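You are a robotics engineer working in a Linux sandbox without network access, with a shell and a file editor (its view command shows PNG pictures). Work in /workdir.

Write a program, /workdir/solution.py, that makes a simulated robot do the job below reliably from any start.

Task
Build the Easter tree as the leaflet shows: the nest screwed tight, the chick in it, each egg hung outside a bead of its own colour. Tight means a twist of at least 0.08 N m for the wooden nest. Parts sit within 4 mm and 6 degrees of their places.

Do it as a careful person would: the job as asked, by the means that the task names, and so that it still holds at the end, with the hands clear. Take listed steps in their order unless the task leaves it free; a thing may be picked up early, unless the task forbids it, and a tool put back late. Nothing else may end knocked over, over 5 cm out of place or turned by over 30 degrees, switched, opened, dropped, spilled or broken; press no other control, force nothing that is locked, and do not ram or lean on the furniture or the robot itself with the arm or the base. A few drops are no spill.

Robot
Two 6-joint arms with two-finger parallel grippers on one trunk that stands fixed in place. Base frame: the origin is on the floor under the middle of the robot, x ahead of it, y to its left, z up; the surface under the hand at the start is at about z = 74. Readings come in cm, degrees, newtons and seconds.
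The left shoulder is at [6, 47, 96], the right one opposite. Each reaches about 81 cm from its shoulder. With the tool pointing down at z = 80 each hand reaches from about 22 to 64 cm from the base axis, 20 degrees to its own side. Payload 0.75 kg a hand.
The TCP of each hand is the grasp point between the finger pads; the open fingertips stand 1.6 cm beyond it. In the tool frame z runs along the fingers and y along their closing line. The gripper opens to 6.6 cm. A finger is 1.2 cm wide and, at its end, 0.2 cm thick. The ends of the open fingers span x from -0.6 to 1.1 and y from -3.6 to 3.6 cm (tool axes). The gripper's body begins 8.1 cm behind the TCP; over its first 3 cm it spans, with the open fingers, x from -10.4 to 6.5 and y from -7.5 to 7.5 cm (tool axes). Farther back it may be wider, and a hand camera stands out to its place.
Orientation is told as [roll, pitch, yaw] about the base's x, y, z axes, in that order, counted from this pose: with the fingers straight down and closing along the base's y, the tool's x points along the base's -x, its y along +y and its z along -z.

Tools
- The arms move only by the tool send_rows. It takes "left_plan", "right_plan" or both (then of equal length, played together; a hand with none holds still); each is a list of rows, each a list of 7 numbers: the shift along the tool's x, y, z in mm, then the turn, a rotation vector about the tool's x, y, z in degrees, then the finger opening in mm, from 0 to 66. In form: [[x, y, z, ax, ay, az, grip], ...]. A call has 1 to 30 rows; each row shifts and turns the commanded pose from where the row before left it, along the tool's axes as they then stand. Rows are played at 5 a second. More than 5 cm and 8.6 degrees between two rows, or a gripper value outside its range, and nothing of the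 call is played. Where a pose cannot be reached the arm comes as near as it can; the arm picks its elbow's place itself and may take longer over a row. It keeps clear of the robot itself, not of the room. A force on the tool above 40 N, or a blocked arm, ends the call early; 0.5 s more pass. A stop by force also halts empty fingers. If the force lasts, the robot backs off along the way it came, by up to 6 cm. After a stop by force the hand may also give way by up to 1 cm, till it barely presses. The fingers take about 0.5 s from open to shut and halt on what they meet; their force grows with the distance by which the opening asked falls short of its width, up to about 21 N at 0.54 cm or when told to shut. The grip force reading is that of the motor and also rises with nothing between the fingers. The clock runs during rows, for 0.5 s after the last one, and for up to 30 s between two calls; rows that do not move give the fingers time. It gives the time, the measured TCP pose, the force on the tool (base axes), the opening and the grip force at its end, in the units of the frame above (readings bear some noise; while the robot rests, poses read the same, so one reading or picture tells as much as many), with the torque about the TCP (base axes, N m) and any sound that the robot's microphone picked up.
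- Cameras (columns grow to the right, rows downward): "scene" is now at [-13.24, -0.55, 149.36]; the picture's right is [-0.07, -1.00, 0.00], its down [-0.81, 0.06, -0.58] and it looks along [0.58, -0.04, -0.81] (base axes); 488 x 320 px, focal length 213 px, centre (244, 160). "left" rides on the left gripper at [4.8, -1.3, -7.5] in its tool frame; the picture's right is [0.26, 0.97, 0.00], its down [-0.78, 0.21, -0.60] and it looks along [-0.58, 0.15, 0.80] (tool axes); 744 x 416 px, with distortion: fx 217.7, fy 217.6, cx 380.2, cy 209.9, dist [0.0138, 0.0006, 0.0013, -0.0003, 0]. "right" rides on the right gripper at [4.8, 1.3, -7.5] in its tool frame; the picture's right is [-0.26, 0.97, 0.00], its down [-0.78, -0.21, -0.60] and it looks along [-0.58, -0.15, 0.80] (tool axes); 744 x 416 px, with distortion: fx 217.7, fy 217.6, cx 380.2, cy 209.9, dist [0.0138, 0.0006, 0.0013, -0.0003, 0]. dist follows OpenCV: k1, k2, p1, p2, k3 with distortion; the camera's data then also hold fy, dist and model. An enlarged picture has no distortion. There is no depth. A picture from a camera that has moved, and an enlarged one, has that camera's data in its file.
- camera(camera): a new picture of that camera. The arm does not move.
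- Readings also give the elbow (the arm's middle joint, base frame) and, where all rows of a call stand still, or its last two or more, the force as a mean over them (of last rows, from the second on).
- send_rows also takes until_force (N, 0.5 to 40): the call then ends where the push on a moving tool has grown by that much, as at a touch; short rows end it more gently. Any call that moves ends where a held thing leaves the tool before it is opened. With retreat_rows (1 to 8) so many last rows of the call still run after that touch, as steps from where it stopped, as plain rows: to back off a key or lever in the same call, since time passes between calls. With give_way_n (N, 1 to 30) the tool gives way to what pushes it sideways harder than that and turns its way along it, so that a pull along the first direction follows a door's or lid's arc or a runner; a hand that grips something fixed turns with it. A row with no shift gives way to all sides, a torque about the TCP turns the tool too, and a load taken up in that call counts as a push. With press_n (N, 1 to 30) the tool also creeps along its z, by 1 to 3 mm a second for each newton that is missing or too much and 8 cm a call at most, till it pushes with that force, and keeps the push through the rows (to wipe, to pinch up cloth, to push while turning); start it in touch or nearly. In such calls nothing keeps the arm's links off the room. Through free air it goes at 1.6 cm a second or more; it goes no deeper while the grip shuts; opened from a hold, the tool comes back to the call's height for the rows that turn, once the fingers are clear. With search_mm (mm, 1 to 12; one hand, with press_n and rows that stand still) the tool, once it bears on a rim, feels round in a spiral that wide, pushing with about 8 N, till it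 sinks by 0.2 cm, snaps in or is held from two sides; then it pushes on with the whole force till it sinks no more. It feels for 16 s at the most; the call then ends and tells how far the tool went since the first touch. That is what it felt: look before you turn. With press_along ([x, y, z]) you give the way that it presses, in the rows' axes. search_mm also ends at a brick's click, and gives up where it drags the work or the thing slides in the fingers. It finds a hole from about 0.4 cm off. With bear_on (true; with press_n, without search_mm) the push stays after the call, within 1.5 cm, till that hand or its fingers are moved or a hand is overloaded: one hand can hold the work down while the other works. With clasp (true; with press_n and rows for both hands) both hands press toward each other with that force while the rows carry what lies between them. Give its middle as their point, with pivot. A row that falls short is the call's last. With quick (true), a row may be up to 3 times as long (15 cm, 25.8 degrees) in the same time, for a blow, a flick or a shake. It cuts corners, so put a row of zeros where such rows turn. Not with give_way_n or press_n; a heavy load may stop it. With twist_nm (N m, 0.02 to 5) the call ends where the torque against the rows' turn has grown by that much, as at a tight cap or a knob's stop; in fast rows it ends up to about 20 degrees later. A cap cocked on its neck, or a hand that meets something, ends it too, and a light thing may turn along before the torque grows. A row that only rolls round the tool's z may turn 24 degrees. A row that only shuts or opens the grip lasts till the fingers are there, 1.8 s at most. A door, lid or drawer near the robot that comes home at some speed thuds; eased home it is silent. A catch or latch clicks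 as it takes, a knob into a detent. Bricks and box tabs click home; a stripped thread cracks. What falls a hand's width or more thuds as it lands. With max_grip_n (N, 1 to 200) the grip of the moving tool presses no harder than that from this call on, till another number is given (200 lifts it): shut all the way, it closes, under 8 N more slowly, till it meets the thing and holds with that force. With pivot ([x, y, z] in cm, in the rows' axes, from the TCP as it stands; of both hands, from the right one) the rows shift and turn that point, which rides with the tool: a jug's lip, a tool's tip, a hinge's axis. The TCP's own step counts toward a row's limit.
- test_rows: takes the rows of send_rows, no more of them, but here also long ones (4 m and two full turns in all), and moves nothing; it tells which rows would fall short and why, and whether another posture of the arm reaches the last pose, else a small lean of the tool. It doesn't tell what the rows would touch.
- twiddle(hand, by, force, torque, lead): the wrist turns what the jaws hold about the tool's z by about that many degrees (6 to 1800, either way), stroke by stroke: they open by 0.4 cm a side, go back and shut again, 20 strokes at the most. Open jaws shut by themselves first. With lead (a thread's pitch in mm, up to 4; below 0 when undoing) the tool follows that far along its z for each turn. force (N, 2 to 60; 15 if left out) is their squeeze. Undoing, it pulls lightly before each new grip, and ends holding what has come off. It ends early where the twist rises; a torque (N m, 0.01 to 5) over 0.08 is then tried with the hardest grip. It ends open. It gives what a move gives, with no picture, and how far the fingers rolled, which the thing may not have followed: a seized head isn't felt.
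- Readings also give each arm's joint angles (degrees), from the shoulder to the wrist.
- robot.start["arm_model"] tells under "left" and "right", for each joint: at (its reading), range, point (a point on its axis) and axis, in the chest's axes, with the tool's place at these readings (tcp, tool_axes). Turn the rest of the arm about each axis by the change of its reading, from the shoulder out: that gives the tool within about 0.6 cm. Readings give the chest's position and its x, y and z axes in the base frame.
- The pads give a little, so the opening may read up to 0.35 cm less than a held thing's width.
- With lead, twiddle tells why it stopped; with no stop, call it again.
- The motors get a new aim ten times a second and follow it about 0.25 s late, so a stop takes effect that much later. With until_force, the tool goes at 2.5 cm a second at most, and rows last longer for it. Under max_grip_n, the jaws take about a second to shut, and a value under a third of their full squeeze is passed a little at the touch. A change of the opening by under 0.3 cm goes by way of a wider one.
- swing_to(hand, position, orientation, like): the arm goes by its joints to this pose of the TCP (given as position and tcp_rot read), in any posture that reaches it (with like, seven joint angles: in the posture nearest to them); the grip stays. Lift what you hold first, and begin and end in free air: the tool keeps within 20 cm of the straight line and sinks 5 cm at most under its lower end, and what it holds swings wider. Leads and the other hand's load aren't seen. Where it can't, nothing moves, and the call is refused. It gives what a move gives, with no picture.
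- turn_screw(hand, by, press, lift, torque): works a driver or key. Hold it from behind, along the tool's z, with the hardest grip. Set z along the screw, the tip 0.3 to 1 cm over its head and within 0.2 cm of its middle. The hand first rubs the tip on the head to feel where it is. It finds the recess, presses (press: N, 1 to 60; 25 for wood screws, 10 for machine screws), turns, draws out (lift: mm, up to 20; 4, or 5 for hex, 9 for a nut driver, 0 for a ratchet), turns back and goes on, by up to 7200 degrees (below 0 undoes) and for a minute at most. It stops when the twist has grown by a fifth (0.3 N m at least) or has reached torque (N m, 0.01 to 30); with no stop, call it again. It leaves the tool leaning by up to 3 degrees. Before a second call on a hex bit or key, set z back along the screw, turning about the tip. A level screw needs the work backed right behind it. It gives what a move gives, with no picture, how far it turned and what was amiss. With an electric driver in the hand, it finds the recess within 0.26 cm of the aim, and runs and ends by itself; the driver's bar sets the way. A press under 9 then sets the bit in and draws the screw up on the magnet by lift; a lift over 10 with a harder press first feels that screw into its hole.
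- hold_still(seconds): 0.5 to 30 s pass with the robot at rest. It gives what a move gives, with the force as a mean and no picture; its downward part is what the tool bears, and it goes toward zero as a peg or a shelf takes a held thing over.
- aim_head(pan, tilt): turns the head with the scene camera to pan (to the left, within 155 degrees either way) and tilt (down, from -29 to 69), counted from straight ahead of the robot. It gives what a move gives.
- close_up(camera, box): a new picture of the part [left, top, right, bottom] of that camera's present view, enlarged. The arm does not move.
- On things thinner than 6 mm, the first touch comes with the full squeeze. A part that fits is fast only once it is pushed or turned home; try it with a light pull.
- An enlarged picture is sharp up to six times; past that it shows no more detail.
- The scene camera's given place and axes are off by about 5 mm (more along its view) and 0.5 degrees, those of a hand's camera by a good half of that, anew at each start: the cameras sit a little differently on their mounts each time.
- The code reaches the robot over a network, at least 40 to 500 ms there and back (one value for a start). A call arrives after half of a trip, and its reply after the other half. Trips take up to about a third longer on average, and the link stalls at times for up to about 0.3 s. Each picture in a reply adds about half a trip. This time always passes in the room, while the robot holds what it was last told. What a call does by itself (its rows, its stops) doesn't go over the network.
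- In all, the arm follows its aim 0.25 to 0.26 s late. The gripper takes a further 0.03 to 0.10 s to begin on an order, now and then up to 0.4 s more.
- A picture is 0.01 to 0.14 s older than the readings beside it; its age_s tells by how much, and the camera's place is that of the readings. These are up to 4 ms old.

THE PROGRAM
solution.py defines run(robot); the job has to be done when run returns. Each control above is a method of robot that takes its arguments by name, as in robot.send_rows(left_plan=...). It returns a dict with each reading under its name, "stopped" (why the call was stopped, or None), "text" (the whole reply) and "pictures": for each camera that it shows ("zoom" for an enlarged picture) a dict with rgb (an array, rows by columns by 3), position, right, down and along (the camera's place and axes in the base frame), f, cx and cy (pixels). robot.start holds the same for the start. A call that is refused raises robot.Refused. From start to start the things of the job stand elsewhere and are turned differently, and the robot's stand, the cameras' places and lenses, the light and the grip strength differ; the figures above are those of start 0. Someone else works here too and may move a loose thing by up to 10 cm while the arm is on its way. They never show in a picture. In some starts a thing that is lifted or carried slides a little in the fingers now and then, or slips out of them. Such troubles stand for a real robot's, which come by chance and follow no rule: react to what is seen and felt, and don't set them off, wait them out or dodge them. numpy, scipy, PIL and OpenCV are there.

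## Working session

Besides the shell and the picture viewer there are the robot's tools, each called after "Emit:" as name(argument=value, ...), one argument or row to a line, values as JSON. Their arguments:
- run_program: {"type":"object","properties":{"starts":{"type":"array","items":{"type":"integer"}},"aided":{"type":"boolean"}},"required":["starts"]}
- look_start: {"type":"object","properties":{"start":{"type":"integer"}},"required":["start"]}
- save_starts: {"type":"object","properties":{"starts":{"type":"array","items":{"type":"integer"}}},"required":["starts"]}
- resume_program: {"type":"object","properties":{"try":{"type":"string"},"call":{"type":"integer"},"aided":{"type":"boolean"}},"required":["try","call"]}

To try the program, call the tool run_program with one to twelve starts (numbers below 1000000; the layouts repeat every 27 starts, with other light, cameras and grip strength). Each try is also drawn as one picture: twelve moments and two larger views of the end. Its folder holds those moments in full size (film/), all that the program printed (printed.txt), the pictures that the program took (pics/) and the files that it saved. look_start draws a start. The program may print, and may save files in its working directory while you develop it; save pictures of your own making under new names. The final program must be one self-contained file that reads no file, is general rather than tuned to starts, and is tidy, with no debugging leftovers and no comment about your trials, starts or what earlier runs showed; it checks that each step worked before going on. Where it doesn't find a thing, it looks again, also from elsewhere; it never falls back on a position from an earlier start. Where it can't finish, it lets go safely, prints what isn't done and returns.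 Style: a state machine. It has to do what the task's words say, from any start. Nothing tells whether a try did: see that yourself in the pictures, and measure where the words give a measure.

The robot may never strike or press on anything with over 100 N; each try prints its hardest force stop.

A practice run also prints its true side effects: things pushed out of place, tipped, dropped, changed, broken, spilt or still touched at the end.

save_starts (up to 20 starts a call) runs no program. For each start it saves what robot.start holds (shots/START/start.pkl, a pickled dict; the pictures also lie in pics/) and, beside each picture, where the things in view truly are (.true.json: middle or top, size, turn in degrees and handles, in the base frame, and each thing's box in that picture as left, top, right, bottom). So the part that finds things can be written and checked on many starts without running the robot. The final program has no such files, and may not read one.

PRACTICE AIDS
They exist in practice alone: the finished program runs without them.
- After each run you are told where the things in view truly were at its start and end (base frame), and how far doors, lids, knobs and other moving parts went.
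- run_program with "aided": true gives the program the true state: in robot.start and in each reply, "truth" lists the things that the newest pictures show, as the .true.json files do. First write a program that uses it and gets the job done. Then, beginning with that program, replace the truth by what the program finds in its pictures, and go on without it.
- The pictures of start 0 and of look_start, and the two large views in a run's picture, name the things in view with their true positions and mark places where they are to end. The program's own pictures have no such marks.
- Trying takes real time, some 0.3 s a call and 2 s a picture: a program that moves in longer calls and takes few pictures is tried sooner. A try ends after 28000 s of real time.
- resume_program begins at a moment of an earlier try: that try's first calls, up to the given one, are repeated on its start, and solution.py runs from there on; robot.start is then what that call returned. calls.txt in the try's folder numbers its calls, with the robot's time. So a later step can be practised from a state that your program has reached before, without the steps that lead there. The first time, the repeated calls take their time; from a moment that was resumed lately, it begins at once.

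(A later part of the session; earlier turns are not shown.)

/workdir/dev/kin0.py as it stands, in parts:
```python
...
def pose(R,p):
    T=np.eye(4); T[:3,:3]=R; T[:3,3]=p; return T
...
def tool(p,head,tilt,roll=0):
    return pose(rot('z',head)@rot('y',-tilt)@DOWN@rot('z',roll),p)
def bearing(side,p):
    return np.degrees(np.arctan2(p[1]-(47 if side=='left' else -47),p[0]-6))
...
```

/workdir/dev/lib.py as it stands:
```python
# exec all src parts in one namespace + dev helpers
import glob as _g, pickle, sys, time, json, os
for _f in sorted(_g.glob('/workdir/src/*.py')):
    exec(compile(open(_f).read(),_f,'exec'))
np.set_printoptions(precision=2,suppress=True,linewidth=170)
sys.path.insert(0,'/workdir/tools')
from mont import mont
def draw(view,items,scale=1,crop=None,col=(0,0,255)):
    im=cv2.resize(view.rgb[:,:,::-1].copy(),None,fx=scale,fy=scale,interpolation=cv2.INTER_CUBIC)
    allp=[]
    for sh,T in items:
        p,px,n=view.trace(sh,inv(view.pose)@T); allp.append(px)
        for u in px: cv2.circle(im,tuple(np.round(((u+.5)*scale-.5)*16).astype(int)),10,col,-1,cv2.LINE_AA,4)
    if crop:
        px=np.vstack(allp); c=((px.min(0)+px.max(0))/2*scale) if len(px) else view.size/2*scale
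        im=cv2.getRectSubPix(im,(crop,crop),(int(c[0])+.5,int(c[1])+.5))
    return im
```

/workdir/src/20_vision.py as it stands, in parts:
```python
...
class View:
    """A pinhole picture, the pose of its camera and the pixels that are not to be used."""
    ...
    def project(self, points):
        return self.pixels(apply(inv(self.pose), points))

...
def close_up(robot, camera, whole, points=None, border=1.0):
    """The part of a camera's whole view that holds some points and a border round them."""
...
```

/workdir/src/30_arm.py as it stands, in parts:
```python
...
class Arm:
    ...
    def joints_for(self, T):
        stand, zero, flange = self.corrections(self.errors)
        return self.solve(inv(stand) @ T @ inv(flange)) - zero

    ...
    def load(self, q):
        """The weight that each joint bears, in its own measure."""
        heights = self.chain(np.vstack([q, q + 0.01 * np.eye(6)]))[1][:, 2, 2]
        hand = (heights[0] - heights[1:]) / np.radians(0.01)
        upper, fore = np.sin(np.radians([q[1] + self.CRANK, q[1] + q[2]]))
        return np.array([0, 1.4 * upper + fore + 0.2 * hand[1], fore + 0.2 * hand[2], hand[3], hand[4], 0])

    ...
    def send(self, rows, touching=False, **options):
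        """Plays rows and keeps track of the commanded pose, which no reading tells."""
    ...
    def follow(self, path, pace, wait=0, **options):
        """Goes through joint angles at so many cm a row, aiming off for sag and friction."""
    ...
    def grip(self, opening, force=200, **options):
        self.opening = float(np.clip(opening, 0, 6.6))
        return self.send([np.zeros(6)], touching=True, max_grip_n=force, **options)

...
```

View /workdir/start0/pics/000_scene.png

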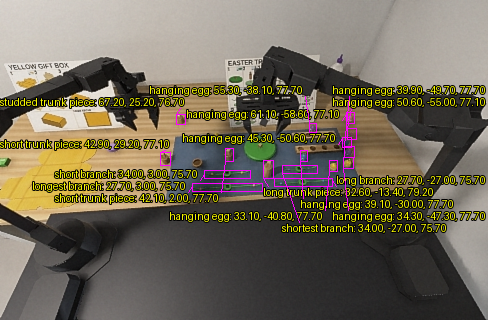

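```bash
cd /workdir && ls pics shots/0 shots/0/pics runs/006_start14 runs/006_start14/pics | head -120; cat shots/0/pics/*scene.true.json | head -c 5000; cat tools/mont.py
```

```text
pics:
m.png
m2.png
m_branch.png
m_nest.png
m_stud.png

runs/006_start14:
calls.txt
film
film.png
log.pkl
pics
printed.txt
solution.py

runs/006_start14/pics:
000_left.json
000_left.png
000_right.json
000_right.png
000_scene.json
000_scene.png
005_scene.json
005_scene.png
006_zoom.json
006_zoom.png
007_zoom.json
007_zoom.png
008_zoom.json
008_zoom.png
009_zoom.json
009_zoom.png
010_zoom.json
010_zoom.png
011_zoom.json
011_zoom.png
015_zoom.json
015_zoom.png
017_zoom.json
017_zoom.png
020_zoom.json
020_zoom.png
022_zoom.json
022_zoom.png
025_zoom.json
025_zoom.png
027_zoom.json
027_zoom.png
029_zoom.json
029_zoom.png
032_zoom.json
032_zoom.png
034_zoom.json
034_zoom.png
036_zoom.json
036_zoom.png
039_zoom.json
039_zoom.png
041_zoom.json
041_zoom.png
044_zoom.json
044_zoom.png
046_zoom.json
046_zoom.png
048_zoom.json
048_zoom.png
050_zoom.json
050_zoom.png
053_zoom.json
053_zoom.png
055_zoom.json
055_zoom.png
057_zoom.json
057_zoom.png
059_zoom.json
059_zoom.png
062_zoom.json
062_zoom.png
064_zoom.json
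064_zoom.png
069_zoom.json
069_zoom.png
071_zoom.json
071_zoom.png
074_zoom.json
074_zoom.png
076_zoom.json
076_zoom.png
079_zoom.json
079_zoom.png
081_zoom.json
081_zoom.png
084_zoom.json
084_zoom.png
086_zoom.json
086_zoom.png
089_zoom.json
089_zoom.png
091_zoom.json
091_zoom.png
093_zoom.json
093_zoom.png
096_zoom.json
096_zoom.png
098_zoom.json
098_zoom.png
101_zoom.json
101_zoom.png
104_zoom.json
104_zoom.png
106_zoom.json
106_zoom.png
109_zoom.json
109_zoom.png
111_zoom.json
111_zoom.png
113_zoom.json
113_zoom.png
115_zoom.json
{"time_s": 0.0, "things": [{"name": "long trunk piece", "centre": [32.6, -13.4, 79.2], "size": [3.2, 3.2, 9.3], "yaw": -16.0, "tilt": 0, "foot_top_z": [74.6, 83.9], "box": [263, 160, 273, 178]}, {"name": "longest branch", "centre": [27.7, 3.0, 75.7], "size": [27.7, 3.2, 2.2], "yaw": -90.0, "tilt": 0, "foot_top_z": [74.6, 76.8], "box": [192, 183, 262, 191]}, {"name": "hanging egg", "centre": [61.1, -58.6, 77.1], "size": [3.0, 3.0, 6.2], "yaw": -33.0, "tilt": 0, "foot_top_z": [74.0, 80.2], "box": [346, 112, 354, 123]}, {"name": "hanging egg", "centre": [50.6, -55.0, 77.1], "size": [3.0, 3.0, 6.2], "yaw": 101.0, "tilt": 0, "foot_top_z": [74.0, 80.2], "box": [347, 128, 356, 139]}, {"name": "short trunk piece", "centre": [42.9, 29.2, 77.1], "size": [3.2, 3.2, 6.2], "yaw": -84.0, "tilt": 0, "foot_top_z": [74.0, 80.2], "box": [160, 152, 170, 165]}, {"name": "long branch", "centre": [27.7, -27.0, 75.7], "size": [23.7, 3.2, 2.2], "yaw": -90.0, "tilt": 0, "foot_top_z": [74.6, 76.8], "box": [274, 178, 332, 186]}, {"name": "hanging egg", "centre": [45.3, -50.6, 77.7], "size": [3.0, 3.0, 6.2], "yaw": -101.0, "tilt": 0, "foot_top_z": [74.6, 80.8], "box": [342, 137, 351, 147]}, {"name": "hanging egg", "centre": [39.1, -30.0, 77.7], "size": [3.0, 3.0, 6.2],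 "yaw": -37.0, "tilt": 0, "foot_top_z": [74.6, 80.8], "box": [300, 150, 307, 161]}, {"name": "short trunk piece", "centre": [42.1, 2.0, 77.7], "size": [3.2, 3.2, 6.2], "yaw": 161.0, "tilt": 0, "foot_top_z": [74.6, 80.8], "box": [225, 148, 233, 161]}, {"name": "short branch", "centre": [34.0, 3.0, 75.7], "size": [18.9, 3.2, 2.2], "yaw": -90.0, "tilt": 0, "foot_top_z": [74.6, 76.8], "box": [204, 170, 250, 178]}, {"name": "hanging egg", "centre": [34.3, -47.3, 77.7], "size": [3.0, 3.0, 6.2], "yaw": 116.0, "tilt": 0, "foot_top_z": [74.6, 80.8], "box": [343, 157, 353, 168]}, {"name": "hanging egg", "centre": [33.1, -40.8, 77.7], "size": [3.0, 3.0, 6.2], "yaw": -19.0, "tilt": 0, "foot_top_z": [74.6, 80.8], "box": [329, 160, 337, 171]}, {"name": "studded trunk piece", "centre": [67.2, 25.2, 76.7], "size": [3.2, 3.2, 5.4], "yaw": -97.0, "tilt": 0, "foot_top_z": [74.0, 79.5], "box": [176, 114, 185, 124]}, {"name": "shortest branch", "centre": [34.0, -27.0, 75.7], "size": [14.9, 3.2, 2.2], "yaw": -90.0, "tilt": 0, "foot_top_z": [74.6, 76.8], "box": [282, 165, 317, 173]}, {"name": "hanging egg", "centre": [39.9, -49.7, 77.7], "size": [3.0, 3.0, 6.2], "yaw": 36.0, "tilt": 0, "foot_top_z": [74.6, 80.8], "box": [344, 146, 354, 157]}, {"name": "hanging egg", "centre": [55.3, -38.1, 77.7], "size": [3.0, 3.0, 6.2], "yaw": -160.0, "tilt": 0, "foot_top_z": [74.6, 80.8], "box": [309, 123, 316, 132]}]}import sys,cv2,numpy as np
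def mont(files,cols,scale=1.0,out='/workdir/pics/m.png',label=True):
    ims=[cv2.imread(f) if isinstance(f,str) else f for f in files]
    ims=[cv2.resize(i,None,fx=scale,fy=scale,interpolation=cv2.INTER_AREA if scale<1 else cv2.INTER_CUBIC) for i in ims]
    h=max(i.shape[0] for i in ims); w=max(i.shape[1] for i in ims)
    rows=(len(ims)+cols-1)//cols
    o=np.zeros((rows*h,cols*w,3),np.uint8)
    for k,i in enumerate(ims):
        r,c=divmod(k,cols); o[r*h:r*h+i.shape[0],c*w:c*w+i.shape[1]]=i
        if label and isinstance(files[k],str): cv2.putText(o,files[k].split('/')[-1][:-4],(c*w+3,r*h+13),0,0.45,(0,255,255),1)
    cv2.imwrite(out,o)
if __name__=='__main__':
    mont(sys.argv[3:],int(sys.argv[1]),float(sys.argv[2]))
```

```bash
cd /workdir && python3 tools/mont.py 3 1.0 runs/006_start14/pics/00[6-9]_zoom.png runs/006_start14/pics/01[01]_zoom.png runs/006_start6/pics/00[6-9]_zoom.png runs/006_start6/pics/01[01]_zoom.png; cat runs/006_start14/calls.txt | head -14
```

```text
1 2.0 s send_rows
2 5.2 s send_rows
3 6.3 s aim_head
4 6.4 s camera
5 6.6 s close_up
6 6.8 s close_up
7 6.9 s close_up
8 7.1 s close_up
9 7.2 s close_up
10 7.4 s close_up
11 8.5 s swing_to
12 12.1 s send_rows
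13 12.2 s close_up
14 16.4 s send_rows
```

View /workdir/pics/m.png

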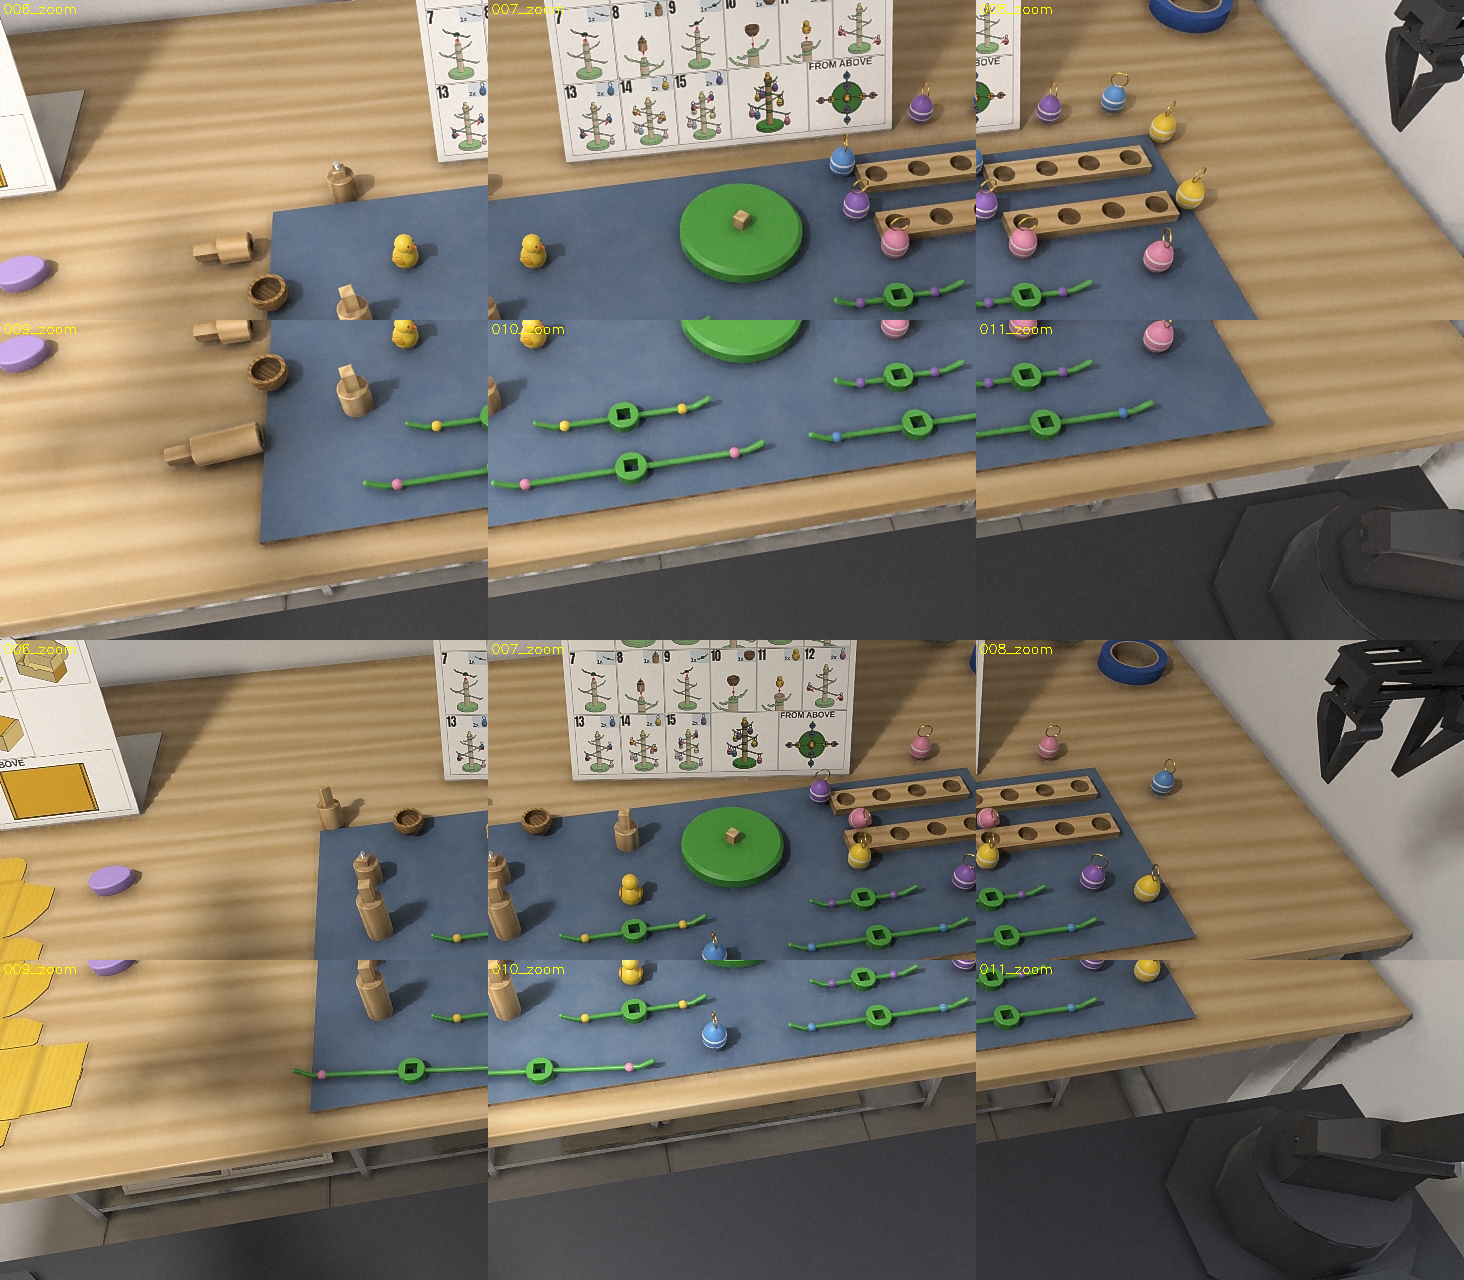

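```bash
cd /workdir && cat >> src/20_vision.py <<'EOF'
def panorama(robot, whole, points, f=1000.0):
    """The part of the scene camera's whole view that holds some points, stitched from close-ups."""
    zoom = min(f / whole.f, 6)
    pixels = whole.project(points)
    tile = np.ceil(whole.size / zoom).astype(int)
    low = np.clip(pixels.min(0), 0, whole.size - tile).astype(int)
    high = np.clip(pixels.max(0), low + tile, whole.size).astype(int)
    size = tuple(int(n) for n in (high - low) * zoom)
    centre = (whole.centre + 0.5 - low) * zoom - 0.5

    def laid(view, image):
        scale = zoom * whole.f / view.f
        return cv2.warpAffine(image.astype(np.float32), np.c_[scale * np.eye(2), centre - scale * view.centre],
                              size, flags=cv2.INTER_CUBIC)

    rough = laid(whole, whole.rgb)
    total, weights = 1e-4 * rough, 1e-4
    counts = np.ceil((high - low - 6) / (tile - 6)).astype(int)
    for corner in itertools.product(*(np.linspace(*span).astype(int) for span in zip(low, high - tile, counts))):
        reply = robot.close_up(camera="scene", box=[int(x) for x in (*corner, *(corner + tile))])
        view = View(reply["pictures"]["zoom"])
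        across, down = (np.clip(np.minimum(np.arange(n), np.arange(n)[::-1]) - 2, 0, 20) for n in view.size)
        weight = np.maximum(laid(view, np.outer(down, across)), 0)[..., None]
        image = laid(view, view.rgb)
        exposure = (weight * rough).sum((0, 1)) / (weight * image).sum((0, 1))
        total, weights = total + weight * image * exposure, weights + weight
    return View({"rgb": np.clip(total / weights + 0.5, 0, 255).astype(np.uint8), "f": zoom * whole.f,
                 "cx": centre[0] + 0.5, "cy": centre[1] + 0.5, "position": whole.pose[:3, 3],
                 "along": whole.pose[:3, 2], "down": whole.pose[:3, 1]})


EOF
cat > solution.py <<'EOF'
import sys; sys.path.insert(0,'/workdir/dev')
from lib import *
import kin0
def run(robot):
    D={}; truth=[]
    arms={s:Arm(robot,s) for s in ('right','left')}
    for s,A in arms.items():
        p=[28,-55*A.sign,108]
        q=A.joints_for(kin0.tool(p,kin0.bearing(s,p),0,0)); A.follow([q],4.5)
    robot.aim_head(pan=-10,tilt=52)
    r=robot.camera(camera='scene'); truth.append(r['truth']); D['whole']=r['pictures']['scene']
    w=View(D['whole'])
    pts=np.array([(x,y,z) for x in (22,80) for y in (-78,50) for z in (74,80)])
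    m=panorama(robot,w,pts)
    D['pano']=dict(rgb=m.rgb,f=m.f,cx=m.centre[0]+.5,cy=m.centre[1]+.5,position=m.pose[:3,3],along=m.pose[:3,2],down=m.pose[:3,1])
    for s,A in arms.items():
        for op in (6.6,2.0):
            A.grip(op); A.send([np.zeros(6)])
            r=robot.close_up(camera=s,box=[372-186,208-104,372+186,208+104]); D[s,op]=(r['pictures']['zoom'],A.width,A.q,A.mount)
    for pan,tilt in ((45,50),(60,50),(-65,50)):
        robot.aim_head(pan=pan,tilt=tilt); r=robot.camera(camera='scene'); truth.append(r['truth'])
    D['truth']=truth
    pickle.dump(D,open('survey.pkl','wb'))
EOF
```

```text
(no output)
```

Emit:
run_program(
  starts=[0],
  aided=true,
)

```text
start 0: the program ran to its end; ended at 24 s after 34 calls; force stops 0; side effects: none; picture: runs/013_start0/film.png
truly, at the start (base frame, cm): long trunk piece middle [32.6, -13.4, 79.2], turned -16.0 degrees; longest branch middle [27.7, 3.0, 75.7], turned -90.0 degrees; hanging egg middle [61.1, -58.6, 77.1], turned -33.0 degrees; hanging egg middle [50.6, -55.0, 77.1], turned 101.0 degrees; short trunk piece middle [42.9, 29.2, 77.1], turned -84.0 degrees; long branch middle [27.7, -27.0, 75.7], turned -90.0 degrees; hanging egg middle [45.3, -50.6, 77.7], turned -101.0 degrees; hanging egg middle [39.1, -30.0, 77.7], turned -37.0 degrees; short trunk piece middle [42.1, 2.0, 77.7], turned 161.0 degrees; short branch middle [34.0, 3.0, 75.7], turned -90.0 degrees; hanging egg middle [34.3, -47.3, 77.7], turned 116.0 degrees; hanging egg middle [33.1, -40.8, 77.7], turned -19.0 degrees; studded trunk piece middle [67.2, 25.2, 76.7], turned -97.0 degrees; shortest branch middle [34.0, -27.0, 75.7], turned -90.0 degrees; hanging egg middle [39.9, -49.7, 77.7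], turned 36.0 degrees; hanging egg middle [55.3, -38.1, 77.7], turned -160.0 degrees
truly, at the end (base frame, cm): long trunk piece middle [32.6, -13.4, 79.2], turned -16.0 degrees; longest branch middle [27.7, 3.0, 75.7], turned -90.0 degrees; hanging egg middle [61.1, -58.6, 77.1], turned -33.0 degrees; hanging egg middle [50.6, -55.0, 77.1], turned 101.0 degrees; short trunk piece middle [42.9, 29.2, 77.1], turned -84.0 degrees; long branch middle [27.7, -27.0, 75.7], turned -90.0 degrees; hanging egg middle [45.3, -50.6, 77.7], turned -101.0 degrees; hanging egg middle [39.1, -30.0, 77.7], turned -37.0 degrees; short trunk piece middle [42.1, 2.0, 77.7], turned 161.0 degrees; short branch middle [34.0, 3.0, 75.7], turned -90.0 degrees; hanging egg middle [34.3, -47.3, 77.7], turned 116.0 degrees; hanging egg middle [33.1, -40.8, 77.7], turned -19.0 degrees; studded trunk piece middle [67.2, 25.2, 76.7], turned -97.0 degrees; shortest branch middle [34.0, -27.0, 75.7], turned -90.0 degrees; hanging egg middle [39.9, -49.7, 77.7], turned 36.0 degrees; hanging egg middle [55.3, -38.1, 77.7], turned -160.0 degrees
truly, parts that move: yellow gift box right inner wall turns from 90 (shut) to 0 (open) degrees: -0 at the start, -0 to -0 on the way, -0 at the end
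```

```bash
cd /workdir && python3 -c "
import sys; sys.path.insert(0,'dev')
from lib import *
D=pickle.load(open('runs/013_start0/survey.pkl','rb'))
cv2.imwrite('pics/m.png',D['pano']['rgb'][:,:,::-1]); print(D['pano']['rgb'].shape)
for t in D['truth']: print(type(t), [x['name'][:10] for x in (t['things'] if isinstance(t,dict) else t)])
"
```

```text
(686, 1625, 3)
<class 'list'> ['long trunk', 'longest br', 'hanging eg', 'hanging eg', 'short trun', 'long branc', 'hanging eg', 'hanging eg', 'short trun', 'short bran', 'hanging eg', 'hanging eg', 'studded tr', 'shortest b', 'hanging eg', 'hanging eg']
<class 'list'> ['long trunk', 'longest br', 'short trun', 'long branc', 'hanging eg', 'hanging eg', 'short trun', 'short bran', 'hanging eg', 'hanging eg', 'studded tr', 'shortest b', 'hanging eg', 'wooden chi', 'wooden nes', 'yellow gif']
<class 'list'> ['long trunk', 'longest br', 'short trun', 'long branc', 'hanging eg', 'hanging eg', 'short trun', 'short bran', 'hanging eg', 'hanging eg', 'studded tr', 'shortest b', 'hanging eg', 'wooden chi', 'wooden nes', 'yellow gif']
<class 'list'> ['long trunk', 'longest br', 'hanging eg', 'hanging eg', 'short trun', 'long branc', 'hanging eg', 'hanging eg', 'short trun', 'short bran', 'hanging eg', 'hanging eg', 'studded tr', 'shortest b', 'hanging eg', 'hanging eg']
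```

View /workdir/pics/m.png

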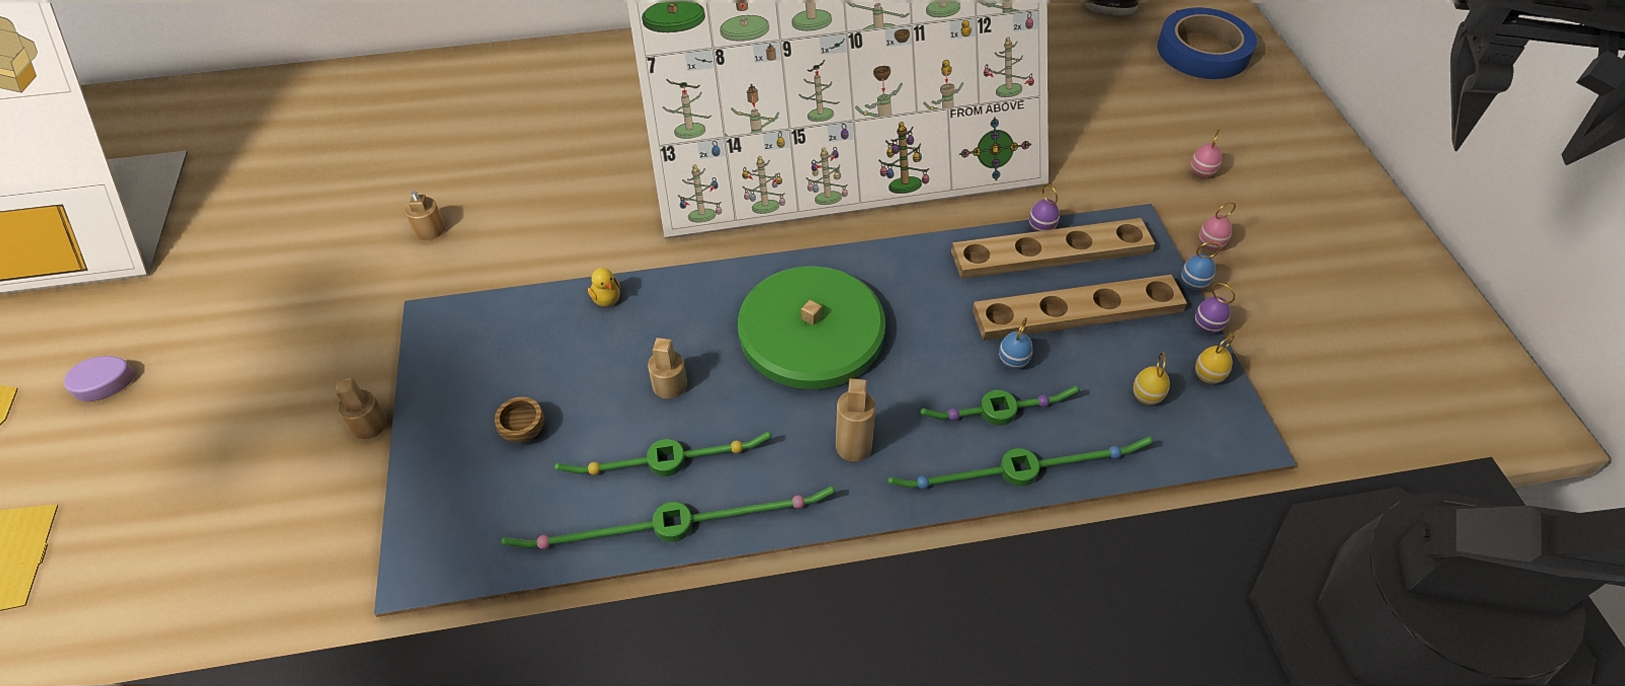

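```bash
cd /workdir && python3 -c "
import json,glob
for s in range(27):
    seen={}
    for f in glob.glob(f'shots/{s}/pics/*.true.json'):
        for t in json.load(open(f))['things']: seen[tuple(t['centre'])]=t
    print(s,' '.join('%s%s/%d'%(t['name'].replace('hanging ','').replace('wooden ','')[:7].replace(' ',''),tuple(int(round(x)) for x in t['centre'][:2]),t['tilt']) for t in seen.values() if t.get('tilt',0)>3 and any(k in t['name'] for k in ('egg','trunk','branch','chick','nest'))).replace(', ',','))
"
sed -i 's/pan=-10,tilt=52/pan=-5,tilt=52/; s/((45,50),(60,50),(-65,50))/((45,50),(80,50))/' solution.py
```

```text
0 
1 
2 
3 egg(62,-49)/97
4 
5 egg(46,-57)/95 egg(43,-58)/95
6 shortt(69,20)/13
7 shortt(64,17)/13 egg(60,-58)/98
8 
9 shortt(66,9)/90
10 longtr(40,32)/90 egg(41,-58)/95 egg(48,-57)/97
11 
12 nest(39,28)/21
13 egg(57,-67)/82 studded(51,22)/90
14 longtr(40,27)/90 shortt(56,27)/90
15 egg(73,-49)/96 chick(72,20)/102
16 shortt(62,26)/90
17 egg(68,-38)/97
18 shortt(59,21)/12 egg(39,-58)/97 shortt(61,29)/90
19 egg(48,-52)/95 shortt(60,34)/90
20 shortt(47,31)/90 egg(64,-50)/95
21 
22 longtr(63,15)/90
23 
24 longtr(47,33)/90 egg(54,-57)/95
25 
26 egg(68,-38)/98 egg(48,-58)/95
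```

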